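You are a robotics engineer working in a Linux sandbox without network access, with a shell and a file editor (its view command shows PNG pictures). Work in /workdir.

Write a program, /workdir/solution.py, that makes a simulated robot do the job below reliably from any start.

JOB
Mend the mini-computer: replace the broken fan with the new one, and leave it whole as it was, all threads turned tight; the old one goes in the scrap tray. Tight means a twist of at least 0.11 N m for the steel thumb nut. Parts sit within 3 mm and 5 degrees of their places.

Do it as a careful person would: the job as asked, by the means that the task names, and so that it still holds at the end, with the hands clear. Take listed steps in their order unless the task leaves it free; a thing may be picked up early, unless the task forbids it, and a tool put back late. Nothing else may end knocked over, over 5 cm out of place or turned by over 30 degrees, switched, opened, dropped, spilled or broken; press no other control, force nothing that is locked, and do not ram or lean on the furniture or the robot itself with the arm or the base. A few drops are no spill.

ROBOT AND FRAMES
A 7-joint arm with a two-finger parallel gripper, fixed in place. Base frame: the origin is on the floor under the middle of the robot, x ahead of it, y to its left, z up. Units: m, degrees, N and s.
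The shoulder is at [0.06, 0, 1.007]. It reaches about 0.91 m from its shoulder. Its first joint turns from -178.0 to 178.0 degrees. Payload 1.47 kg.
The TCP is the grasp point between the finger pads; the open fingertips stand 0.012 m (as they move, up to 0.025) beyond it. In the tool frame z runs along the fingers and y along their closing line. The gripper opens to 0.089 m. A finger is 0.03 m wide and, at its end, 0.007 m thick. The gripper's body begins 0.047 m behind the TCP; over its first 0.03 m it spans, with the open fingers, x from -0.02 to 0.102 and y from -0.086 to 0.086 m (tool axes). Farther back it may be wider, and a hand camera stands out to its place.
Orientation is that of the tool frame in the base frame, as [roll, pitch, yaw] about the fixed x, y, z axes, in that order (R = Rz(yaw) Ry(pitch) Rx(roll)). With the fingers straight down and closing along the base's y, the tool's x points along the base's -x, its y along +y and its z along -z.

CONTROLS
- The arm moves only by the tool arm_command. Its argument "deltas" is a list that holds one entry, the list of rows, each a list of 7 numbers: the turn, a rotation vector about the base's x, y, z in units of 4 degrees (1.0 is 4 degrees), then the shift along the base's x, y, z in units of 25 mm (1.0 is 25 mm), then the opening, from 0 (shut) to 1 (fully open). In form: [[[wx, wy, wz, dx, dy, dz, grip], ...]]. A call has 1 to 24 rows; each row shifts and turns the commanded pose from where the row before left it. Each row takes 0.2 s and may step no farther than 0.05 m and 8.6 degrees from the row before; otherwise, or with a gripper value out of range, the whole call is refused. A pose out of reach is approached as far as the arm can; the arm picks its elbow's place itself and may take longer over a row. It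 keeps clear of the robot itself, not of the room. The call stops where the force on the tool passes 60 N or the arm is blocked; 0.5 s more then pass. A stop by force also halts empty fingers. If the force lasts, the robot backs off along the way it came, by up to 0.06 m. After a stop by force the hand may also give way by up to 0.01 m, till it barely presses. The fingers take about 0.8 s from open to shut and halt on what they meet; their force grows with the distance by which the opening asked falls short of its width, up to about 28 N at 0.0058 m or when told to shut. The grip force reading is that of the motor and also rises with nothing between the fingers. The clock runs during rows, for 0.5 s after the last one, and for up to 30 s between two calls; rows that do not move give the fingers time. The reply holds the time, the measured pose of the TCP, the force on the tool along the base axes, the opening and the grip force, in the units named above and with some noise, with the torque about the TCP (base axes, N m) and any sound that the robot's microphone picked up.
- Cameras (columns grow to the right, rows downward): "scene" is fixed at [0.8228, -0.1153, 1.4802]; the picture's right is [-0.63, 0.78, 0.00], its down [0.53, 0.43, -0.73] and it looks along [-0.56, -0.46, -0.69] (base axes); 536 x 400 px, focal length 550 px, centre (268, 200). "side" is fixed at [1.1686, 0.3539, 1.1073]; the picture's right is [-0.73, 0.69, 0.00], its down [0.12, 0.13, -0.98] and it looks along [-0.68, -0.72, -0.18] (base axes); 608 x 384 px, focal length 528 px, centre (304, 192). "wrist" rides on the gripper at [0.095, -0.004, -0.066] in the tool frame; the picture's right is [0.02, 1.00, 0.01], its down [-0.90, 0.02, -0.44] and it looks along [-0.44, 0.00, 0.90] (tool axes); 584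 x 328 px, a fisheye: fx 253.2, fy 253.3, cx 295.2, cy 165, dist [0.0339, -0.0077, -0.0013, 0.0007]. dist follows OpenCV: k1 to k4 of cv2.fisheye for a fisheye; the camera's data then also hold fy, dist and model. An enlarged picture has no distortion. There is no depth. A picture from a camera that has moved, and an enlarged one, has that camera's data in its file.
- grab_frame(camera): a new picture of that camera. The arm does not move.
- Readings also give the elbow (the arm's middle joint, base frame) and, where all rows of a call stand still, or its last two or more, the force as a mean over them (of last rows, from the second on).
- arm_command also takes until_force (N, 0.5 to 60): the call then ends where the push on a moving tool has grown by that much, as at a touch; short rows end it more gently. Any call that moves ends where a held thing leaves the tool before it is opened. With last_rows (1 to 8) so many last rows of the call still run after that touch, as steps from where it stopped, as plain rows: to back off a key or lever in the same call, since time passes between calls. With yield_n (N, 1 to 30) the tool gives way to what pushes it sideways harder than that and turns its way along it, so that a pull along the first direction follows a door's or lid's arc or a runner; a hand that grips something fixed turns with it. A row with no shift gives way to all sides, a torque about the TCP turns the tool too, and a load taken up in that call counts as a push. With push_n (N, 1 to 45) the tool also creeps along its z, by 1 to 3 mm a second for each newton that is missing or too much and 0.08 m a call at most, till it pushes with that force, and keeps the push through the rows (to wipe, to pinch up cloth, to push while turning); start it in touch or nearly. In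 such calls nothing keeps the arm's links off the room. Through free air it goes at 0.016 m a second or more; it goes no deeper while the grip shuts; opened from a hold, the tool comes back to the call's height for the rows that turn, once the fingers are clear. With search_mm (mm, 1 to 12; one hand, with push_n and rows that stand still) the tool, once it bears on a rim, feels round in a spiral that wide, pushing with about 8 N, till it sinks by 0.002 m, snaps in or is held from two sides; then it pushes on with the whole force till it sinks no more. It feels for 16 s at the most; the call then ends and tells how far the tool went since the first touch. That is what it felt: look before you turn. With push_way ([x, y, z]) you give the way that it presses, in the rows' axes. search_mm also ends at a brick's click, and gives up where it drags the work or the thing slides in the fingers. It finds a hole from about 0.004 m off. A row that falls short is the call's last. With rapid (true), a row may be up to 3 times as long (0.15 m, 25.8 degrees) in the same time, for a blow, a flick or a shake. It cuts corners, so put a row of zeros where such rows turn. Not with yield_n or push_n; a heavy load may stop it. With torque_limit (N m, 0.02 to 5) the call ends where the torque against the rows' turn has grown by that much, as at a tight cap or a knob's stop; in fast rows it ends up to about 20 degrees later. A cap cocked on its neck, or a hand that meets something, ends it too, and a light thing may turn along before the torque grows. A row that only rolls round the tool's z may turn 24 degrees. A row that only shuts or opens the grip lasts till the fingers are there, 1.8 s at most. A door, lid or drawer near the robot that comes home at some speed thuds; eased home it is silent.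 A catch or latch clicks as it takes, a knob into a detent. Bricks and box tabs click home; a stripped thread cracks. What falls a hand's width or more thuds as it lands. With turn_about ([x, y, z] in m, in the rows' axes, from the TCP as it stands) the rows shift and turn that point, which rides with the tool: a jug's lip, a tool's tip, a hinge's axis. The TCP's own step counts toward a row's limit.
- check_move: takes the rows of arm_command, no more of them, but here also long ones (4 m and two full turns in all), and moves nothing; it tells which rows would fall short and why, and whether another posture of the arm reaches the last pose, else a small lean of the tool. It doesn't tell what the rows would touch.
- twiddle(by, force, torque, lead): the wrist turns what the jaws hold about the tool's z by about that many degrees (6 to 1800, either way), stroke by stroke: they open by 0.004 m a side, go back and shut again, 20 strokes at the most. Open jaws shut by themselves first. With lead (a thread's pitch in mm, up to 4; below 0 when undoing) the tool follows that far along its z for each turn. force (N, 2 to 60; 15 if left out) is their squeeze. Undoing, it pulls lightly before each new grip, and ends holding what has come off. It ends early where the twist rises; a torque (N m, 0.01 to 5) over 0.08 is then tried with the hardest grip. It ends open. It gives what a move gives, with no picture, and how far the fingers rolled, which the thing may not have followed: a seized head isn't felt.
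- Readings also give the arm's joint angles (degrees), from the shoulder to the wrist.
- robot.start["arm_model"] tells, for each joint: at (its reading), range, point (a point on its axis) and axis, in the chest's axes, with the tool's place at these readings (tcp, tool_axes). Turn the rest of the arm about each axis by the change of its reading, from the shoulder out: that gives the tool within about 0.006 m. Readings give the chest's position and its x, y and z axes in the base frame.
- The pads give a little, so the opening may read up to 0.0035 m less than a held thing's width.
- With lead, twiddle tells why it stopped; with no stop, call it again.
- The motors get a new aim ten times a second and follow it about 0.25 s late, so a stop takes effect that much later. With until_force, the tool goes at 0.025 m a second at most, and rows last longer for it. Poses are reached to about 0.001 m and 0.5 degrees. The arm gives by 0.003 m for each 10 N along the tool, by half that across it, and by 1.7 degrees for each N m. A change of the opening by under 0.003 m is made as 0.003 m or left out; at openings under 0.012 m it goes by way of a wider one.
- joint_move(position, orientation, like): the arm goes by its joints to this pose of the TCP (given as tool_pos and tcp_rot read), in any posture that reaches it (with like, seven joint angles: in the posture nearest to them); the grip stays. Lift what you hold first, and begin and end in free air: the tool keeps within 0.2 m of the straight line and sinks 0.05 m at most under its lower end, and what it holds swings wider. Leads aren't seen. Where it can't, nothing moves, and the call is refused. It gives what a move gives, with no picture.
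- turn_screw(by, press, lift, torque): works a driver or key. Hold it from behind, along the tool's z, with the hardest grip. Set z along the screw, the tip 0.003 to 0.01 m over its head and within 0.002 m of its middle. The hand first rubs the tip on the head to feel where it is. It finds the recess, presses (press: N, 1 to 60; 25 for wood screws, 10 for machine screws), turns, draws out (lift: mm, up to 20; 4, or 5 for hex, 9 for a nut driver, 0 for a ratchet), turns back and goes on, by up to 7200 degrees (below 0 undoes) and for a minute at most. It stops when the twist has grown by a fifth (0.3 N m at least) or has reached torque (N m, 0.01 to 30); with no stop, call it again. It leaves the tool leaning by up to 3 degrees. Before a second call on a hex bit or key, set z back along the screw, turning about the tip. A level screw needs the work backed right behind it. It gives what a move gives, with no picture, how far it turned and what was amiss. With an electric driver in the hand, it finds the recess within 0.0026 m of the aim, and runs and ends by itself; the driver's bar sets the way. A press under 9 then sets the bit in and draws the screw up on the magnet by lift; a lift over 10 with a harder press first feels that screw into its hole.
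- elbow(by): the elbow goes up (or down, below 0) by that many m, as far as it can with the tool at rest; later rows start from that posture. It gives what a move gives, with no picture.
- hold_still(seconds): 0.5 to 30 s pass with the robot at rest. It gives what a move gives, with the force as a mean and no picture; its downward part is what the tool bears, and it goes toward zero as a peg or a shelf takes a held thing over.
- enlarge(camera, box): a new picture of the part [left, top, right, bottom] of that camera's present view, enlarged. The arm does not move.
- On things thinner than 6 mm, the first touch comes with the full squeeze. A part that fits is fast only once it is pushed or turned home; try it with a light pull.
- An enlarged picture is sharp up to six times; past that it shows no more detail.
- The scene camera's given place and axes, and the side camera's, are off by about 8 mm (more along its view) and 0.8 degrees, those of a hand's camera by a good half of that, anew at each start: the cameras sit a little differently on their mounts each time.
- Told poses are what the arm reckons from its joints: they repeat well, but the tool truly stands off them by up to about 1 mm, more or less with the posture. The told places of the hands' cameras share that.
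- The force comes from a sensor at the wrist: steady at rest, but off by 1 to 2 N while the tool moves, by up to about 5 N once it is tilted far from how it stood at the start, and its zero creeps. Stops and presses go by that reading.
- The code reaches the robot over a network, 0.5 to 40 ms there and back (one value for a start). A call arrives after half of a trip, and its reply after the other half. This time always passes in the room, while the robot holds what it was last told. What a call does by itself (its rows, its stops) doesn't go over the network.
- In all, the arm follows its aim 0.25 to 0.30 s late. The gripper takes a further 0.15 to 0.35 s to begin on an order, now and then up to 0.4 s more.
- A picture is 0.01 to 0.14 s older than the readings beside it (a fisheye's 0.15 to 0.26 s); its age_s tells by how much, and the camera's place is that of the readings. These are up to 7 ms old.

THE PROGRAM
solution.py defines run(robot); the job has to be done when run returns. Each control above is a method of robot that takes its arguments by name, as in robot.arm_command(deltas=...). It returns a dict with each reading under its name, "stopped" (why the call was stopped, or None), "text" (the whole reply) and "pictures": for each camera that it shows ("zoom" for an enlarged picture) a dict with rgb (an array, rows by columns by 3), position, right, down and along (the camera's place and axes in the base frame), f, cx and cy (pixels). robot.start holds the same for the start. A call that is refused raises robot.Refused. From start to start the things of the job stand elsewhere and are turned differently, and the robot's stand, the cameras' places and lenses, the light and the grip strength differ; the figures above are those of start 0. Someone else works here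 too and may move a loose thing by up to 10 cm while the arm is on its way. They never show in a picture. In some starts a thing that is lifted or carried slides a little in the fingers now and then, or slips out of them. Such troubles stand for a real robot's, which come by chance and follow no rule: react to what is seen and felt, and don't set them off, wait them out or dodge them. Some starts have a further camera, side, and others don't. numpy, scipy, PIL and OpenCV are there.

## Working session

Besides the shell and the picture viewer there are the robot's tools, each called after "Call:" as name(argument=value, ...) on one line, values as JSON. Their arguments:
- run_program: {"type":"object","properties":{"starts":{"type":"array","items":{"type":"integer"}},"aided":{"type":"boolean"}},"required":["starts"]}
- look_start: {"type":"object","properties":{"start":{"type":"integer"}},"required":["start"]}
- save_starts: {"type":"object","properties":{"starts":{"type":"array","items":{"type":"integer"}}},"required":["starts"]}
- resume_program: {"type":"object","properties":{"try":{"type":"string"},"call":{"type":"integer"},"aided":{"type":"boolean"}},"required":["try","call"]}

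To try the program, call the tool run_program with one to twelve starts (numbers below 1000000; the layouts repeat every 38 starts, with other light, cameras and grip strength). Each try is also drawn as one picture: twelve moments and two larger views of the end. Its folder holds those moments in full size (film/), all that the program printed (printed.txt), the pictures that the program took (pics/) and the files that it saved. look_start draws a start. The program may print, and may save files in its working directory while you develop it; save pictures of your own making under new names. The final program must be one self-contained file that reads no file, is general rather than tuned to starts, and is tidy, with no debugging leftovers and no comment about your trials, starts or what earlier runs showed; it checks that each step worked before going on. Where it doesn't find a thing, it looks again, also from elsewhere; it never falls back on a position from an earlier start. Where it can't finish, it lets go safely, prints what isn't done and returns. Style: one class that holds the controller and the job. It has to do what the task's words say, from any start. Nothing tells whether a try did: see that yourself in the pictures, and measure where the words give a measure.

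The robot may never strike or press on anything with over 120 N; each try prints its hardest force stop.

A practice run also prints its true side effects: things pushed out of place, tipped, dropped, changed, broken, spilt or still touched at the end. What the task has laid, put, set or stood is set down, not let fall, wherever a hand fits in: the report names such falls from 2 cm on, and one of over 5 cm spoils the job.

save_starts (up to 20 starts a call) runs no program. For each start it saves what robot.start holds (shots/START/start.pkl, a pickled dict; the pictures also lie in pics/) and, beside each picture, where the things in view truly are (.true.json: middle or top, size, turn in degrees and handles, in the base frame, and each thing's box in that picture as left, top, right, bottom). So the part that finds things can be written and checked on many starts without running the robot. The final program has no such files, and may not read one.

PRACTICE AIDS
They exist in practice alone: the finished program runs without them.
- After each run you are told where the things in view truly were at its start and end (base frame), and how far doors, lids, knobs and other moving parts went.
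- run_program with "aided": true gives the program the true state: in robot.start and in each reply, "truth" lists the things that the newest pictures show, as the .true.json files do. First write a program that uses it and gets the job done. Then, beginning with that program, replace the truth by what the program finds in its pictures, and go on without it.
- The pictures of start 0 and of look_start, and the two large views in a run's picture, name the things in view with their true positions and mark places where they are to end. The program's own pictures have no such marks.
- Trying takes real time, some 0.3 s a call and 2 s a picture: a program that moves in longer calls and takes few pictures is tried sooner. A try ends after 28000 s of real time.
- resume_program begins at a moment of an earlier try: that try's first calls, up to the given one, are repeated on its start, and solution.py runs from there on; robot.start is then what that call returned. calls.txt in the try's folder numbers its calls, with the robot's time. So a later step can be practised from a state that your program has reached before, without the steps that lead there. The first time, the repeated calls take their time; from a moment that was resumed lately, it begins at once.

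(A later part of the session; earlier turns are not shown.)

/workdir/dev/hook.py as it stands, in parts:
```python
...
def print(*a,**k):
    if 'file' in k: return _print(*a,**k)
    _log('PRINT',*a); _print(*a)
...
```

```bash
cd /workdir && sed -n 381,800p src/job.py; cat dev/hook.py
```

```text
            T, bearing = self.bird_pose(spot, 0.38), self.bearing(spot)
            angles = Rotation.from_matrix(T[:3, :3]).as_euler("xyz", degrees=True)
            self.now = self.robot.joint_move(position=T[:3, 3].tolist(), orientation=angles.tolist(),
                                             like=[float(bearing), 10, 0, 90, 0, 50, 0])
            self.aim = T
            first = self.look(spot + box_corners(0.2, 0.2, [0]))
            match = search(first, make_cover(1, 1, False), pose(spot), 0.18,
                           bearing + np.arange(-90, 90, 3), np.geomspace(0.74, 1.36, 17))[0]
            match = fit_cover([first], match.T, match.scale)
            if match.quality < SURE:
                continue
            seen = match.T[:3, 3]
            way = aside * np.sign(aside @ (seen - first.T[:3, 3]))
            self.move(shifted(T, 0.1 * way), hold=2)
            second = self.look(seen + box_corners(0.17, 0.17, [0]))
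            outline = make_cover(match.scale, 1, False)
            other = fit_cover([second], search(second, outline, match.T, 0.04, [0])[0].T, match.scale)
            if other.quality >= SURE:
                base = (second.T - first.T)[:3, 3]
                depth = base @ base / (base @ (base - other.T[:3, 3] + seen))
                place = first.T[:3, 3] + depth * (seen - first.T[:3, 3])
                yaw = self.bearing(place) + wrap(yaw_of(match.T) - self.bearing(place), 180)
                return pose(place, yaw), match.scale * depth
        raise InterruptedError("the computer is not to be seen")

    def feel_height(self, point, yaw):
        """The height of the surface near a point, by a touch with the shut fingers."""
        self.set_opening(0.0)
        T = hand_pose(point + UP * (tip_length(0) + 0.022), yaw)
        self.move(at_height(T, self.aim[2, 3]))
        self.move(T, step=0.02)
        if not self.lower(T[2, 3] - 0.045):
            raise InterruptedError("the fingers feel nothing where a surface was seen")
        height = self.tool[2, 3] - tip_length(0)
        self.rise(0.09)
        self.set_opening(FULL_OPENING)
        return height

    def correct_mount(self, change):
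        self.correction, self.mount = self.correction @ change, self.mount @ change

    def calibrate(self, T, scale):
        """Learns how the camera truly sits on the hand, from looks at the cover and a touch."""
        centre, views = T[:3, 3], []
        bearing = self.bearing(centre)
        for roll, aside, height in ((0, 0.06, 0.13), (0, -0.06, 0.13), (-105, 0, 0.09),
                                    (0, 0, 0.09), (105, 0, 0.09)):
            point = centre + aside * heading(bearing + 90) + UP * height
            self.move(self.within_reach(hand_pose(point, bearing + roll)), hold=2)
            views.append(self.look(around(make_cover(scale, 1), T, 0.012)))
        result = fit_cover(views, T, scale, MOUNT)
        if result.quality < SURE:
            raise InterruptedError("the looks at the cover don't agree")
        self.correct_mount(result.mount)
        spots = apply(result.T, np.array([[0, 0.052, 0], [0, -0.052, 0]]) * result.scale)
        spot = min(spots, key=lambda point: np.linalg.norm(point - self.shoulder)) + UP * PLATE / 1000
        higher = self.feel_height(spot, yaw_of(T)) - spot[2]
        self.correct_mount(inverse(self.mount) @ pose((0, 0, -higher)) @ self.mount)
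        return shifted(result.T, UP * (higher + PLATE / 1000)), result.scale

    def map_mat(self, views):
        """Maps the bare mat, and takes whatever else stands on it to rise steeply from it."""
        self.plan[..., 2] = self.table
        mat = np.zeros(self.plan.shape[:2], bool)
        for view in views:
            colour, pixels = mat_colour(view.rgb), project(view, self.plan)
            if colour is not None:
                mat |= mat_mask(colours_at(view, pixels, 1.0), colour) & in_picture(view, pixels)
        self.mat = largest(ndimage.binary_opening(mat, iterations=2) | (self.heights(0.012) > 0))
        outline = cv2.convexHull(cv2.findNonZero(self.mat.astype(np.uint8)))
        inside = cv2.fillConvexPoly(np.zeros(mat.shape, np.uint8), outline, 1)
        depth = ndimage.distance_transform_edt(~self.mat) * MAP_CELL
        self.unknown = np.maximum(0, 2 * depth - 0.01) * inside

    def find_tray(self, views):
        """The tray's size isn't known beforehand: it is that of the big red patch on the mat."""
        grid, red = self.plan + UP * 0.023, np.ones(self.mat.shape, bool)
        for view in views:
            red &= chroma(colours_at(view, project(view, grid), 1.0))[..., 0] < -0.5
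        patch = largest(ndimage.binary_opening(red & (self.unknown > 0), iterations=2))
        if patch.sum() * MAP_CELL ** 2 < 0.002:
            raise InterruptedError("the scrap tray is not to be seen")
        spot = self.plan[patch].mean(axis=0)
        self.travel(self.bird_pose(spot, 0.27))
        view = self.look(spot + box_corners(0.12, 0.12, [0]))
        match = search(view, make_tray(1), pose(spot), 0.04, np.arange(0, 90, 3),
                       np.geomspace(0.75, 1.3, 19))[0]
        result = fit([view], make_tray(match.scale), match.T, RESTING * [1, 1, 0, 0, 0, 1], scale=0.05)
        if result.quality < SURE:
            raise InterruptedError("the scrap tray's rim is not to be seen")
        self.tray = make_tray(match.scale * result.scale)
        self.tray.T, self.tray.levels = result.T, [0]
        self.things.append(self.tray)

    def make_computer(self, top, s):
        """The models of the computer's parts, from the pose of the cover's top face."""
        h = (top[2, 3] - self.table) / (RIM + PLATE) * 1000
        self.mm = np.array([s, s, h]) / 1000
        self.case, self.cover, self.clamp = make_case(s, h), make_cover(s, h), make_clamp(s, h)
        self.old_fan = make_fan("broken fan", s, h, BRIGHT)
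        self.new_fan = make_fan("new fan", s, h, BLUE)
        self.nuts, self.stud = [make_nut(s, h), make_nut(s, h)], make_stud(s, h)
        self.things = [self.case, self.cover, self.clamp, self.old_fan, self.new_fan, *self.nuts]
        self.case.T = at_height(top, self.table)
        self.cover.home = pose(self.mm * (0, 0, RIM))
        for nut, stud in zip(self.nuts, STUDS):
            nut.home = pose(self.mm * (*stud, RIM + PLATE))
        for thing in (self.cover, *self.nuts):
            thing.T = self.case.T @ thing.home
        for thing in self.things:
            thing.levels = [0]

    def survey(self):
        top, scale = self.calibrate(*self.find_computer())
        self.table = top[2, 3] - (RIM + PLATE) / 1000
        centre = at_height(top, self.table)[:3, 3]
        self.plan = plan_grid(centre, MAP_COUNT, MAP_CELL)
        self.make_computer(top, scale)
        views = []
        for turn in (110, -110):
            self.travel(self.bird_pose(centre + 0.14 * heading(self.bearing(centre) + turn), 0.42))
            views.append(self.look())
        self.map_mat(views)
        spot = self.parking_place(self.nuts[0])
        self.travel(hand_pose(spot[:3, 3] + UP * 0.14, yaw_of(spot)))
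        self.table = self.feel_height(spot[:3, 3], yaw_of(spot))
        self.make_computer(top, scale)
        self.map_mat(views)
        self.find_tray(views)
        self.find(self.new_fan)
        self.map_mat(views)

    # ------------------------------------------------------------ the nuts

    def plan_strokes(self, nut, place):
        """The lean and the half width of the widest strokes that the arm can make at a place."""
        bearing = self.bearing(place)
        for lean, swing in [(0, 108)] + [(lean, 48) for lean in range(3, 30, 3)]:
            ends = [pose(place, bearing + k * swing) @ self.grip_pose(nut, lean) for k in (1, -1)]
            if max(map(self.stretch, ends)) < 0.005:
                break
        return lean, swing

    def wind(self, nut, degrees, lead=0.0, pace=18.0, **options):
        """Turns the hand about the nut's axis; above zero is the way that undoes."""
        if self.aim[2, 2] > -0.999:
            pace = min(pace, 5.0)
        count, axis = int(abs(degrees) / pace) + 1, nut.T[:3, 3]
        poses = [pose(axis + UP * lead * angle, angle) @ pose(-axis) @ self.aim
                 for angle in np.arange(1, count + 1) * degrees / count]
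        start = self.roll(self.aim)
        stopped = self.follow(poses, rapid=pace > 8, **options)
        nut.T = shifted(nut.T, UP * lead * (self.roll(self.aim) - start))
        return stopped

    def begin_stroke(self, nut, way):
        """Swings the open fingers round the nut to where a stroke that way begins."""
        lean, swing = self.plan_strokes(nut, nut.T[:3, 3])
        yaw = self.bearing(nut.T[:3, 3]) - way * swing
        T = pose(nut.T[:3, 3], yaw) @ self.grip_pose(nut, lean)
        self.set_opening(nut.width + 0.009)
        self.wind(nut, self.roll(T) - self.roll(self.aim))
        self.settle(T)

    def centre_on(self, nut, way):
        """Finds the nut's axis from both ends of a stroke, so that the camera's errors cancel."""
        lean, swing = self.plan_strokes(nut, nut.T[:3, 3])
        yaw = self.bearing(nut.T[:3, 3]) + way * min(swing, 72)
        self.reach_round(nut, pose(nut.T[:3, 3], yaw) @ self.grip_pose(nut, lean))
        views = [self.look(around(nut, nut.T, 0.008))]
        self.begin_stroke(nut, way)
        views.append(self.look(around(nut, nut.T, 0.008)))
        result = fit(views, nut, nut.T, UNKNOWN * [1, 1, 1, 0, 0, 0], (0.002, 0.001, 0.001))
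        if result.quality >= SURE / 2:
            nut.T = result.T

    def holds_fast(self, unloaded):
        """Tries what the fingers grip with a light pull."""
        rest = self.aim
        for _ in range(4):
            self.rise(0.001, hold=3)
            if self.force[2] < unloaded - 1.8:
                self.move(rest)
                return True
        return False

    def locate_closed_case(self):
        on_case = inverse(self.case.T) @ self.cover.T
        before = self.case.T
        self.locate(self.cover)
        self.case.T = self.cover.T @ inverse(on_case)
        for nut in self.nuts:
            if self.on_stud(nut, before):
                nut.T = self.case.T @ inverse(before) @ nut.T

    def on_stud(self, nut, case):
        off = inverse(case @ nut.home) @ nut.T
        return self.held is not nut and np.hypot(*off[:2, 3]) < 0.008 and abs(off[2, 3]) < 0.008

    def remove_nut(self, nut):
        if self.on_stud(nut, self.case.T):
            self.locate_closed_case()
            self.locate(nut)
            self.centre_on(nut, 1)
            swing = self.plan_strokes(nut, nut.T[:3, 3])[1]
            for _ in range(3600 // (2 * swing)):
                self.begin_stroke(nut, 1)
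                unloaded = self.force[2]
                self.close_on(nut)
                self.wind(nut, 2 * swing, LEAD)
                if not self.holds_fast(unloaded):
                    break
            else:
                raise InterruptedError("the nut doesn't come off")
            nut.T = shifted(nut.T, UP * 0.004)
            self.take_up(nut)
        self.put_aside(nut)

    def start_nut(self, nut):
        """Sets a nut on its stud and turns it till the thread has caught."""
        if self.held is not nut:
            self.locate_closed_case()
            self.locate(nut)
        place = (self.case.T @ nut.home)[:3, 3]
        swing = self.plan_strokes(nut, place)[1]
        seat = pose(place, self.bearing(place) + swing)
        if self.held is not nut:
            self.pick(nut, seat)
        for shift in TRIAL_SHIFTS:
            view = self.carry(seat)
            self.check_hold(view)
            stud = fit([view], self.stud, search(view, self.stud, seat, 0.002, [0])[0].T,
                       RESTING * [1, 1, 0, 0, 0, 0], (0.0005, 0.0004))
            goal = (stud.T if stud.quality >= SURE else seat) @ pose((*shift, 0))
            unloaded = self.force[2]
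            gap = self.lower_onto(goal, self.stud.top + 0.003)
            nut.T = shifted(goal, UP * gap)
            self.rise(-0.0008)
            self.wind(nut, -2 * swing, LEAD, pace=8)
            if self.holds_fast(unloaded):
                self.held = None
                return
        raise InterruptedError("the nut's thread doesn't catch")

    def tighten(self, nut):
        """Runs a nut down, then turns on slowly till the pads slip or the twist is ample."""
        swing = self.plan_strokes(nut, nut.T[:3, 3])[1]
        for _ in range(3600 // (2 * swing)):
            self.begin_stroke(nut, -1)
            self.close_on(nut)
            if self.wind(nut, -2 * swing, LEAD, torque_limit=0.08):
                self.begin_stroke(nut, -1)
                unloaded, twists = self.now["torque"][2], []
                self.close_on(nut)
                for _ in range(16):
                    self.wind(nut, -6, pace=3)
                    twists.append(self.now["torque"][2] - unloaded)
                    if np.mean(twists[-4:]) > 2 * TIGHT:
                        break
                print("twists", np.round(twists, 2))
                if np.mean(twists[-8:]) >= TIGHT:
                    self.take_up(nut)
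                    self.release()
                    return
        raise InterruptedError("the nut doesn't come tight")

    def fasten(self, nut):
        self.start_nut(nut)
        self.tighten(nut)

    # ------------------------------------------------------------ inside the case

    def learn_seat(self, thing, height):
        """Finds a part in the open case and notes where it belongs."""
        self.locate(self.case)
        view = self.look(around(self.case, self.case.T, 0.005))
        guess = search(view, thing, self.case.T @ pose(self.mm * (0, 0, height)), 0.06, [0])[0]
        result = fit([view], thing, guess.T, RESTING)
        if result.quality < SURE or not measure(view, self.case):
            raise InterruptedError(f"the {thing.name} is not to be seen in the case")
        thing.T, thing.home = result.T, pose((inverse(self.case.T) @ result.T)[:3, 3])
        self.new_fan.home = thing.home

    def scrap(self, thing):
        if self.held is not thing:
            self.locate(self.tray)
            self.locate(thing)
        place = self.tray.T[:3, 3] + UP * 0.004
        goals = [pose(place, yaw_of(self.tray.T) + turn) for turn in range(0, 360, 90)]
        hull, heights = self.hull(thing.width + 0.009), self.heights(0.004, self.tray)
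        grip = self.grip_pose(thing, 0)
        goal = min(goals, key=lambda T: abs(self.roll(T)) + 10 * max(0, abs(self.roll(T)) - 130)
                   + 1e5 * max(0, self.sunk(T @ grip, hull, heights) + 0.002)
                   + 1e4 * max(0, self.sunk(T @ grip, hull, self.unknown)))
        if self.held is not thing:
            self.pick(thing, goal)
        self.travel(goal @ inverse(self.in_hand))
        view = self.look(around(self.tray, self.tray.T, 0.01))
        self.check_hold(view)
        in_tray = inverse(self.tray.T) @ goal
        if not measure(view, self.tray):
            self.put_aside(thing)
            raise InterruptedError("the scrap tray is no longer where it was")
        if self.lower_onto(self.tray.T @ in_tray, 0.028) > 0.006:
            raise InterruptedError(f"the {thing.name} doesn't reach the tray's floor")
        self.release()

    def press_home(self):
        """Presses the held part down, a little harder each time, till it snaps in."""
        rest, unloaded = self.aim, self.force
        for _ in range(14):
            push = self.force - unloaded
            if push[2] > 44:
                break
            self.move(shifted(self.aim, (*(push[:2] * 0.00012), -0.0015)), step=0.0008, hold=3)
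            if self.now.get("heard"):
                break
        self.move(at_height(rest, self.tool[2, 3]), step=0.003, hold=2)

    def install(self, thing):
        if self.held is not thing:
            self.locate(self.case)
            self.locate(thing)
            self.pick(thing, self.case.T @ thing.home)
        for shift in TRIAL_SHIFTS:
            self.travel(self.case.T @ thing.home @ inverse(self.in_hand))
            view = self.look(np.vstack([around(self.case, self.case.T, 0.005)[4:],
                                        around(thing, self.tool @ self.in_hand, 0.008)]))
            self.check_hold(view)
            if thing is not self.cover and not measure(view, self.case):
                break
            gap = self.lower_onto(self.case.T @ thing.home @ pose((*shift, 0)), 0.012)
            if gap < (0.003 if thing is self.clamp else 0.0015):
                if thing is self.clamp:
                    self.press_home()
                self.release()
                return self.check_seat(thing)
        self.put_aside(thing)
        raise InterruptedError(f"the {thing.name} doesn't go in")

    def check_seat(self, thing):
        view = self.look_at(self.case)
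        if (thing is self.cover or measure(view, self.case)) and measure(view, thing):
            off = inverse(self.case.T @ thing.home) @ thing.T
            if np.linalg.norm(off[:3, 3]) < 0.0025 and tilt_of(off) < 2.5:
                return
        raise InterruptedError(f"the {thing.name} doesn't sit in its place")

    # ------------------------------------------------------------ the job

    def recover(self):
        """Gets the hand into free air after a step was disturbed."""
        self.now = self.robot.hold_still(seconds=1.0)
        if self.held and abs(self.now["grip_width"] - self.held.width) > 0.004:
            self.held.T, self.held = at_height(self.tool @ self.in_hand, self.table), None
        if not self.held:
            self.set_opening(max(self.opening, self.now["grip_width"] + 0.009))
        self.rise(0.02, step=0.005)

    def attempt(self, step, *arguments):
        for _ in range(TRIES):
            try:
                step(*arguments)
                return True
            except (InterruptedError, self.robot.Refused) as trouble:
                print(f"Trying again: {trouble}")
                self.recover()
        return False

    def work(self):
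        if not self.attempt(self.survey):
            return
        steps = [(self.remove_nut, self.nuts[0]), (self.remove_nut, self.nuts[1]),
                 (self.put_aside, self.cover), (self.learn_seat, self.clamp, FAN_SEAT + FAN_HEIGHT),
                 (self.put_aside, self.clamp), (self.learn_seat, self.old_fan, FAN_SEAT),
                 (self.scrap, self.old_fan), (self.install, self.new_fan),
                 (self.install, self.clamp), (self.install, self.cover),
                 (self.fasten, self.nuts[0]), (self.fasten, self.nuts[1])]
        for step in steps:
            if not self.attempt(*step):
                print("Not done:", step[0].__name__, step[1].name)
                return
        self.rise(0.08)
        print("Done.")


def run(robot):
    FanJob(robot).work()


# ======== DEV HOOK ========
import pickle, traceback, time, sys
np.set_printoptions(precision=2,suppress=True,linewidth=250)
_L=open('log.txt','w'); _D=dict(depth=0,job=None,n=0,truth={},fits=[],views=[])
def _vec(T): return np.r_[T[:3,3]*1000,Rotation.from_matrix(T[:3,:3]).as_rotvec(degrees=True)]
def _p(T): return '(%.1f %.1f %.1f y%.1f t%.1f)'%(*T[:3,3]*1000,yaw_of(T),min(tilt_of(T),180-tilt_of(T)))
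def _log(*a):
    j=_D['job']; print('%6.1f'%(j.now['t'] if j else 0),' '*_D['depth'],*a,file=_L,flush=True)
def _s(a):
    if hasattr(a,'name'): return a.name
    if hasattr(a,'rgb'): return 'view%s'%getattr(a,'n','')
    if isinstance(a,np.ndarray) and a.shape==(4,4): return _p(a)
    if isinstance(a,float): return '%.4f'%a
    if isinstance(a,(list,tuple)): return '['+' '.join(map(_s,a))+']'
    return str(a)
def _wrap(name,after=None,before=True):
    f=getattr(FanJob,name,None)
    if f is None: return
    def g(self,*a,**k):
        _D['job']=self
        if before: _log(name,*map(_s,a),k or '')
        _D['depth']+=1
        try: r=f(self,*a,**k)
        except Exception as e:
            if not getattr(e,'seen',0): _log('!!!',name,repr(e)); e.seen=1
            raise
        finally: _D['depth']-=1
        if after: _log('=',name,*([] if before else map(_s,a)),'->',_s(r),after(self,*a))
        return r
    g.__name__=name; setattr(FanJob,name,g)
_st=lambda j,*a:'tool %s F%s Tq%s w%.1f ff%.0f'%(_p(j.tool),j.force,j.now['torque'],j.now['grip_width']*1000,j.now['finger_force'])
for _n in 'survey find locate pick put_aside remove_nut start_nut tighten learn_seat scrap install check_seat recover find_tray centre_on release stand_up let_go'.split(): _wrap(_n)
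for _n in 'find_computer calibrate feel_height parking_place'.split(): _wrap(_n,lambda j,*a:'corr %s'%_vec(j.correction),False)
for _n in 'lower_onto wind holds_fast close_on press_home'.split(): _wrap(_n,_st,False)
_wrap('settle',lambda j,T,*a:'err %s F%s'%(np.r_[(j.tool-T)[:3,3]*1000,rotation_between(T,j.tool)],j.force),False)
_wrap('check_hold',lambda j,*a:'in_hand %s'%_vec(np.diag([1.,-1,-1,1])@j.in_hand),False)
_wrap('take_up',lambda j,*a:'in_hand %s'%_vec(np.diag([1.,-1,-1,1])@j.in_hand),False)
_wrap('make_computer',lambda j,*a:'mm %s table %.4f'%((j.mm*1e5),j.table),False)
_look=FanJob.look
def _look2(self,*a):
    v=_look(self,*a); v.n=_D['call']; _D['views'].append(dict(n=v.n,T=v.T,tool=v.tool,w=self.now['grip_width'],truth=_D.get('last'))); return v
FanJob.look=_look2
_NAMES={'cover':'vented cover','case':'mini computer','clamp':'blue fan clamp','nut':'steel thumb nut'}
_fit=fit
def fit(views,thing,T,doubt,*a,**k):
    r=_fit(views,thing,T,doubt,*a,**k); tr=''
    c=[t for t in _D.get('last') or [] if t['name']==_NAMES.get(thing.name,thing.name) and 'centre' in t]
    if c:
        t=min(c,key=lambda t:np.linalg.norm(np.array(t['centre'])-r.T[:3,3]))
        tr='TRUE d%s dyaw %.1f tilt %s'%(((np.r_[t['centre'][:2],t['foot_top_z'][0]]-r.T[:3,3])*1000).round(1),wrap(t['yaw']-yaw_of(r.T),thing.period or 360),t.get('tilt'))
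    _log('fit',thing.name,[getattr(v,'n',0) for v in views],'q%.2f seen%.2f'%(r.quality,r.seen),_p(r.T),'d',_vec(inverse(T)@r.T),tr)
    _D['fits'].append(dict(name=thing.name,views=[(v.n,v.T,list(v.blocks)) for v in views],T0=T,T=r.T,q=r.quality,doubt=doubt,mm=getattr(_D['job'],'mm',None),by=sys._getframe(1).f_code.co_name))
    return r
_search=search
def search(view,thing,T,*a,**k):
    t=time.process_time(); r=_search(view,thing,T,*a,**k); t=time.process_time()-t
    if t>0.3 or r[0].score<0.6 or thing.name=='stud': _log('search',thing.name,view.n,['%.2f %s'%(g.score,_p(g.T)) for g in r],'from',_p(T),'%.1fs'%t)
    return r
class _R:
    def __init__(s,r): s.r=r; s.start=r.start; s.Refused=r.Refused; _D['call']=0
    def __getattr__(s,n):
        def f(**k):
            rep=getattr(s.r,n)(**k); _D['call']+=1
            if rep.get('pictures'): _D['last']=rep.get('truth')
            if rep.get('heard') or (rep.get('stopped') and 'changed by as much' not in rep['stopped']): _log('##',_D['call'],n,rep.get('heard'),rep.get('stopped'),rep.get('tool_pos'),rep.get('contact_force'),rep.get('grip_width'))
            if _D.get('verbose') and 'tool_pos' in rep: _log('   .',_D['call'],rep['tool_pos'],rep.get('mean force',rep['contact_force']),rep['torque'],rep['grip_width'])
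            return rep
        return f
_press=FanJob.press_home
def _press2(self,*a):
    _D['verbose']=1
    try: return _press(self,*a)
    finally: _D['verbose']=0
FanJob.press_home=_press2
_print=print
def print(*a,**k):
    if 'file' in k: return _print(*a,**k)
    _log('PRINT',*a); _print(*a)
def run(robot):
    j=FanJob(_R(robot)); _D['job']=j
    try: j.work()
    except Exception: _log(traceback.format_exc()); _print(traceback.format_exc()[-600:])
    pickle.dump(dict(fits=_D['fits'],views=_D['views'],mat=getattr(j,'mat',None),unknown=getattr(j,'unknown',None),plan0=None if j.plan is None else j.plan[0,0]),open('dev.pkl','wb'))
    _print('t',j.now['t'],'calls',_D['call'])
```

View /workdir/start0/pics/000_scene.png

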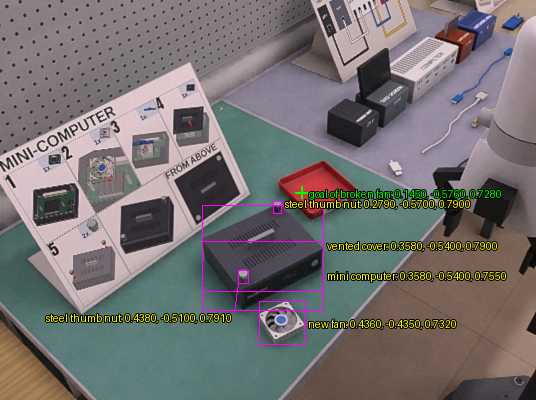

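```bash
cd /workdir && ls runs runs/013 runs/013/* | head -60; cat dev/data.py dev/lg.sh
```

```text
runs:
003_start0
004_start0
005_start0
006_start0
007_start0
008_start0
009_start0
010_start38
011_start0
012_start0
012_start1
012_start15
012_start17
012_start2
012_start20
012_start29
012_start3
012_start31
012_start32
012_start34
012_start9
013_start0
013_start1
014_start0
014_start1
015_start0
016_start0
import glob, json, pickle, os, sys, time
def load_src(*names):
    for n in names: exec(compile(open(f'/workdir/src/{n}.py').read(),n,'exec'),globals())
load_src('geom','scene0','edges','things')
def picture(f):
    d=json.load(open(f[:-4]+'.json')); d['rgb']=cv2.imread(f)[:,:,::-1]; return d
def survey(s,run='012'):
    d=f'/workdir/runs/{run}_start{s}'; meta=pickle.load(open(d+'/meta.pkl','rb'))
    fs=[f for f in sorted(glob.glob(d+'/pics/*.png')) if '/000_' not in f]
    out=[]
    for m,f in zip(meta,fs):
        v=make_view(picture(f),blocks=[m['tool']@b for b in hand_blocks(m['w'])]); v.tool=m['tool']; v.tag=m['tag']; v.truth=m['truth']; v.meta=m; v.file=f; out.append(v)
    return out
def truth(vs,name):
    for v in vs:
        r=[t for t in v.truth if t['name']==name]
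        if len(r)==(2 if 'nut' in name else 1): return r if 'nut' in name else r[0]
def rect(v,T,hx,hy,res):
    xs=np.arange(-hx,hx,res)+res/2; ys=np.arange(hy,-hy,-res)-res/2
    X,Y=np.meshgrid(xs,ys); px=project(v,apply(T,np.dstack([X,Y,0*X]))).astype(np.float32)
    return cv2.remap(v.rgb,px[...,0],px[...,1],cv2.INTER_CUBIC)
def ticks(im,hx,hy,res,step=0.01):
    im=np.ascontiguousarray(im[:,:,::-1])
    for k in range(-20,21):
        c=int(round((k*step+hx)/res)); r=int(round((hy-k*step)/res))
        cv2.line(im,(c,0),(c,12),(0,255,255)); cv2.putText(im,str(round(k*step*1000)),(c-8,24),0,0.4,(0,255,255))
        cv2.line(im,(0,r),(12,r),(0,255,255)); cv2.putText(im,str(round(k*step*1000)),(14,r+4),0,0.4,(0,255,255))
        for j in range(-20,21): cv2.circle(im,(c,int(round((hy-j*step)/res))),1,(0,255,255),-1)
    return im
STARTS=[0,1,2,3,9,15,17,20,29,31,32,34]
def old(run,n):
    f=glob.glob(f'/workdir/runs/{run}_start0/pic{n:02d}*.pkl')[0]; d=pickle.load(open(f,'rb'))
    T=pose(d['p']); T[:3,:3]=d['R']; v=make_view(d['pic']); v.tool=T; v.truth=d['truth']; v.file=f; return v

def draw(v,thing,T,k=1,crop=None,im=None):
    if im is None: im=cv2.resize(np.ascontiguousarray(v.rgb[:,:,::-1]),None,fx=k,fy=k,interpolation=cv2.INTER_CUBIC)
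    sh=in_sight(v,thing,T,v.T)
    if len(sh):
        px=project(v,apply(T,sh[:,:3]))
        m=find_edges(v,sh,T,v.T,0.0006); miss=np.sum((project(v,apply(T,m.points))-m.pixels)*m.across,1); good={tuple(p) for p in m.points[np.abs(miss)<m.close]}
        for p,q in zip(px,sh): cv2.circle(im,tuple(np.rint(((p+0.5)*k-0.5)*8).astype(int)),10,(0,255,255) if tuple(q[:3]) in good else (0,0,255),-1,cv2.LINE_AA,3)
        if crop:
            c=(px.min(0)+px.max(0))/2*k; r=(px.max(0)-px.min(0)).max()*k*crop/2
            im=cv2.getRectSubPix(im,(int(2*r),int(2*r)),tuple(map(float,c)))
    return im
def sheet(ims,cols,w,out='/workdir/v/a.png',labels=None):
    ims=[cv2.resize(i,(w,int(w*i.shape[0]/i.shape[1])),interpolation=cv2.INTER_AREA) for i in ims]; h=max(i.shape[0] for i in ims)
    ims=[np.pad(i,((0,h-i.shape[0]),(0,0),(0,0))) for i in ims]
    for i,l in zip(ims,labels or []): cv2.putText(i,l,(3,14),0,0.5,(255,0,255),1)
    while len(ims)%cols: ims.append(ims[0]*0)
    cv2.imwrite(out,np.vstack([np.hstack(ims[i:i+cols]) for i in range(0,len(ims),cols)]))
np.set_printoptions(precision=2,suppress=True,linewidth=200)
def vec(T): return np.r_[T[:3,3]*1000,Rotation.from_matrix(T[:3,:3]).as_rotvec(degrees=True)]
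def resid(v,thing,T,reach=0.0008):
    "rows of shape + residual in mm (at the point's depth) along the picture's normal"
    sh=in_sight(v,thing,T,v.T); m=find_edges(v,sh,T,v.T,reach); P=apply(T,m.points)
    r=-np.sum((project(v,P)-m.pixels)*m.across,1)*((P-v.T[:3,3])@v.T[:3,2])/v.f[0]*1000
    idx={tuple(p):i for i,p in enumerate(sh[:,:3])}
    return sh[[idx[tuple(p)] for p in m.points]],r
def run_data(run,s):
    d=f'/workdir/runs/{run}_start{s}'; D=pickle.load(open(d+'/dev.pkl','rb')); info={v['n']:v for v in D['views']}
    files={int(os.path.basename(f).split('_')[0]):f for f in glob.glob(d+'/pics/*.png') if 'scene' not in f and 'side' not in f}
    order=dict(zip(sorted(info),sorted(k for k in files if k>0)))
    def view(n,T=None,blocks=None):
        v=make_view(picture(files[order[n]])); v.told=v.T; v.T=info[n]['T'] if T is None else T; v.tool=info[n]['tool']; v.n=n; v.truth=info[n]['truth']; v.file=files[order[n]]
        v.blocks=[v.tool@b for b in hand_blocks(info[n]['w'])] if blocks is None else blocks; return v
    D['view']=view; return D
def model(name,mm):
    s,h=mm[0]*1000,mm[2]*1000
    return {'cover':lambda:make_cover(s,h),'case':lambda:make_case(s,h),'clamp':lambda:make_clamp(s,h),'nut':lambda:make_nut(s,h),'stud':lambda:make_stud(s,h),'new fan':lambda:make_fan('new fan',s,h,BLUE),'broken fan':lambda:make_fan('broken fan',s,h,BRIGHT)}[name]()
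# lg.sh run start from to [exclude-regex]
awk -v a=$3 -v b=$4 '$1>=a && $1<=b' /workdir/runs/$1_start$2/log.txt | grep -v -E "${5:-settle|= wind|holds_fast|close_on nut|locate |release}" | sed -E 's/ +/ /g; s/\[ /[/g; s/ \]/]/g; s/\) d \[[^]]*\]/)/; s/ corr .*//; s/ t0\.0//g; s/-> None //; s/ dyaw/ dy/; s/ tilt 0//; s/seen/s/; s/ ff28//' | cut -c1-170ls: cannot access 'runs/013': No such file or directory
ls: cannot access 'runs/013/*': No such file or directory
```

```bash
cd /workdir && grep -n -E "lower_onto|install|PRINT" runs/013_start0/log.txt | cut -c1-200 | sed -n 5,20p; awk 'NR<=3' runs/013_start0/calls.txt | cut -c1-200
```

```text
196: 675.5   = lower_onto (144.9 -576.9 728.3 y-107.8 t0.0) 0.0280 -> 0.0002 tool (144.1 -578.0 754.7 y-108.0 t0.4) F[0.4 0.5 1. ] Tq[-0.03, 0.02, -0.01] w53.5 ff28
198: 681.3  install new fan 
206: 706.3  PRINT Trying again: something is in the way to the new fan
208: 711.0  install new fan 
227: 768.9   = lower_onto (377.8 -545.5 746.5 y-17.7 t0.0) 0.0120 -> 0.0041 tool (377.9 -545.8 777.0 y-17.5 t0.3) F[0.1 0.7 0.3] Tq[-0.01, 0.08, -0.03] w53.5 ff28
232: 783.1   = lower_onto (379.7 -546.1 746.5 y-17.7 t0.0) 0.0120 -> 0.0049 tool (380.5 -546.8 778.0 y-17.4 t0.2) F[0.2 0.3 0.7] Tq[-0.02, 0.01, 0.0] w53.5 ff28
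237: 797.3   = lower_onto (378.6 -545.8 746.4 y-17.7 t0.0) 0.0120 -> 0.0051 tool (379.2 -546.0 778.0 y-17.5 t0.1) F[ 0.4 -0.2  0.8] Tq[0.02, 0.08, 0.0] w53.5 ff28
242: 812.5   = lower_onto (376.9 -545.2 746.5 y-17.7 t0.0) 0.0120 -> -0.0007 tool (378.0 -545.4 772.4 y-17.5 t0.1) F[0.2 0.1 1. ] Tq[0.02, 0.05, -0.01] w53.5 ff28
247: 823.3  install clamp 
261: 867.3   = lower_onto (377.3 -545.4 760.9 y-17.7 t0.0) 0.0120 -> 0.0004 tool (377.4 -545.6 791.7 y-17.9 t0.8) F[-0.1  0.8  1. ] Tq[0.01, 0.1, -0.01] w10.8 ff28
279: 896.0  install cover 
292: 943.5   = lower_onto (358.7 -539.4 778.6 y-17.7 t0.0) 0.0120 -> -0.0005 tool (359.0 -540.0 809.5 y-17.6 t0.1) F[0.3 0.2 2.1] Tq[0.15, 0.18, 0.0] w8.9 ff28
311: 996.1   = lower_onto (437.9 -508.9 781.7 y54.6 t0.0) 0.0081 -> 0.0020 tool (437.8 -508.7 815.4 y54.7 t0.4) F[0.2 0.1 0.9] Tq[-0.01, 0.02, 0.0] w14.9 ff28
357:1142.2   PRINT twists [0.11 0.12 0.22 0.28 0.21 0.27]
375:1196.2   = lower_onto (279.8 -567.2 781.6 y39.1 t0.0) 0.0081 -> 0.0007 tool (278.4 -567.0 814.0 y38.8 t1.2) F[-1.6 -2.4  0.4] Tq[0.05, -0.03, 0.01] w15.1 ff28
422:1331.2   PRINT twists [0.14 0.1  0.15 0.11 0.17 0.38 0.28]
1 0.0 s grab_frame
2 3.5 s joint_move
3 4.6 s hold_still
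```

```bash
cd /workdir && awk '$2>765 && $2<800' runs/013_start0/calls.txt | tr '\n' ';' | cut -c1-1200; sh dev/lg.sh 013 0 681 770
```

```text
534 767.6 s arm_command;535 768.9 s arm_command;536 769.9 s arm_command;537 770.6 s arm_command;538 771.8 s arm_command;539 772.8 s hold_still;540 772.8 s enlarge;541 774.5 s arm_command;542 775.6 s arm_command;543 776.8 s arm_command;544 778.0 s arm_command;545 779.1 s arm_command;546 781.9 s arm_command;547 783.1 s arm_command;548 784.1 s arm_command;549 784.9 s arm_command;550 786.0 s arm_command;551 787.0 s hold_still;552 787.1 s enlarge;553 788.7 s arm_command;554 789.9 s arm_command;555 791.0 s arm_command;556 792.2 s arm_command;557 793.4 s arm_command;558 796.0 s arm_command;559 797.3 s arm_command;560 798.3 s arm_command;561 799.0 s arm_command;
 681.3 install new fan 
 688.3 fit case [476] q0.85 s0.55 (358.6 -539.4 726.0 y-17.7) TRUE d[-0.6 0.4 -1.] dy -0.3
 693.5 fit new fan [480] q1.00 s0.74 (435.9 -435.9 725.4 y69.3) TRUE d[0.1 0.9 -0.4] dy -0.3
 693.5 pick new fan (377.5 -545.4 746.8 y-17.7) 
 706.3 !!! pick InterruptedError('something is in the way to the new fan')
 706.3 PRINT Trying again: something is in the way to the new fan
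 706.3 recover 
 711.0 install new fan 
 717.8 fit case [498] q0.88 s0.55 (358.7 -539.2 725.6 y-17.7) TRUE d[-0.7 0.2 -0.6] dy -0.3
 723.1 search new fan 502 ['0.18 (419.9 -446.9 725.4 y71.6)'] from (435.9 -435.9 725.4 y69.3) 0.0s
 723.1 fit new fan [502] q0.10 s0.74 (418.3 -446.7 725.2 y71.1) TRUE d[-5.3 57.7 -0.2] dy 1.9
 723.1 find new fan 
 727.3 search new fan 505 ['0.99 (412.9 -388.9 725.5 y72.5)', '0.48 (305.9 -483.9 725.5 y68.0)', '0.47 (278.9 -583.9 725.5 y72.5)'] from (435.9 -435.9 725.5 y0.0) 0.7s
 727.3 fit new fan [505] q1.00 s0.74 (413.3 -389.5 725.6 y72.6) TRUE d[-0.3 0.5 -0.6] dy 0.4
 731.6 fit new fan [508] q1.00 s0.74 (414.3 -389.4 725.8 y72.6) TRUE d[-1.3 0.4 -0.8] dy 0.4
 731.6 pick new fan (377.5 -545.2 746.4 y-17.7) 
 750.4 = close_on new fan tool (414.3 -389.9 751.3 y-17.4 t0.1) F[0.25 0.04 0.33] Tq[0.0, 0.05, -0.01] w53.5
 750.4 = take_up new fan in_hand [-0.16 0. -25.46 -0.1 -0.1 0.]
 758.5 fit new fan [528] q0.90 s0.70 (376.9 -545.1 788.8 y-17.4 t0.3) TRUE d[-0.9 0.1 0.2] dy 0.4
 758.5 = check_hold view528 in_hand [-0.88 0.13 -26.46 -0.09 0.15 0.05]
 758.5 fit case [528] q0.83 s0.39 (358.9 -539.5 725.7 y-17.7) TRUE d[-0.9 0.5 -0.7] dy -0.3
 768.9 = lower_onto (377.8 -545.5 746.5 y-17.7) 0.0120 -> 0.0041 tool (377.9 -545.8 777.0 y-17.5 t0.3) F[0.1 0.7 0.3] Tq[-0.01, 0.08, -0.03] w53.5
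```

```bash
cd /workdir && cat > solution.py <<'EOF'
def run(robot):
    r=robot.start
    print(r['t'],r['tool_pos'],r['contact_force'])
    r=robot.arm_command(deltas=[[[0,0,0,0,0,0,0]]*4],push_n=6,search_mm=3)
    print(r['t'],r['tool_pos'],r['tcp_rot'],r['contact_force'],r['stopped'],r.get('heard'))
    print(r['text'][:700])
    r=robot.hold_still(seconds=1)
    print(r['t'],r['tool_pos'],r['contact_force'])
EOF
```

```text
(no output)
```

Call:
resume_program(try="013_start0", call=547)

```text
start 0: the program ran to its end; ended at 790 s after 2 calls; force stops 0; side effects: mc fan is still touched; picture: runs/017_start0/film.png
truly, at the start (base frame, m): new fan middle [0.436, -0.435, 0.732], turned 69.0 degrees; vented cover middle [0.358, -0.54, 0.79], turned 162.0 degrees; steel thumb nut middle [0.438, -0.51, 0.791], turned -126.0 degrees; steel thumb nut middle [0.279, -0.57, 0.79], turned 162.0 degrees; scrap top [0.145, -0.576, 0.728], turned 162.0 degrees; mini computer middle [0.358, -0.54, 0.755], turned 162.0 degrees
truly, at the end (base frame, m): new fan middle [0.377, -0.544, 0.753], turned 72.0 degrees; vented cover middle [0.566, -0.469, 0.736], turned 87.0 degrees; blue fan clamp middle [0.215, -0.405, 0.733], turned 177.0 degrees; steel thumb nut middle [0.351, -0.404, 0.734], turned -126.0 degrees; steel thumb nut middle [0.231, -0.477, 0.734], turned -110.0 degrees; broken fan middle [0.144, -0.577, 0.736], turned 72.0 degrees; scrap top [0.145, -0.576, 0.728], turned 162.0 degrees; mini computer middle [0.357, -0.538, 0.755], turned 162.0 degrees; leaflet middle [0.425, -0.78, 0.849], turned 176.0 degrees; scrap tray middle [0.145, -0.576, 0.736], turned 162.0 degrees; white plug middle [-0.016, -0.491, 0.73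], turned -38.0 degrees
783.1 [0.3808, -0.5465, 0.7776] [0.2, 0.3, 0.7]
788.9 [0.3782, -0.5439, 0.7723] [-179.9, 0.3, -17.7] [0.3, -0.6, 0.6] stopped in row 4: it sank and bears again, or is held from two sides; the commanded pose is now the measured one None
t: 788.9
tool_pos: [0.3782, -0.5439, 0.7723]
tcp_rot: [-179.9, 0.3, -17.7]
contact_force: [0.3, -0.6, 0.6]
mean force: [0.32, -0.19, 5.16]
torque: [0.03, 0.04, -0.01]
grip_width: 0.0535
finger_force: 27.7
joint angles: [-54.0, 44.7, -7.3, 85.4, 6.4, 50.6, -45.7]
elbow: [0.197, -0.2009, 1.1789]
joints allow a turn about the tool's z of: [240.0, -160.0]
the tool went since the first touch: [-0.0034, 0.0036, -0.0056]
chest position: [0.0001, -0.0, 1.007]
chest axes: [[1.0, 0.0, 0.0], [0.0, 1.0, 0.0], [0.0, 0.0, 1.0]]
stopped in row 4: it sank and bears again, or is held from two sides; the commanded pose is now the measured one
790.4 [0.3781, -0.5442, 0.7723] [0.2, -0.3, 0.2]
```

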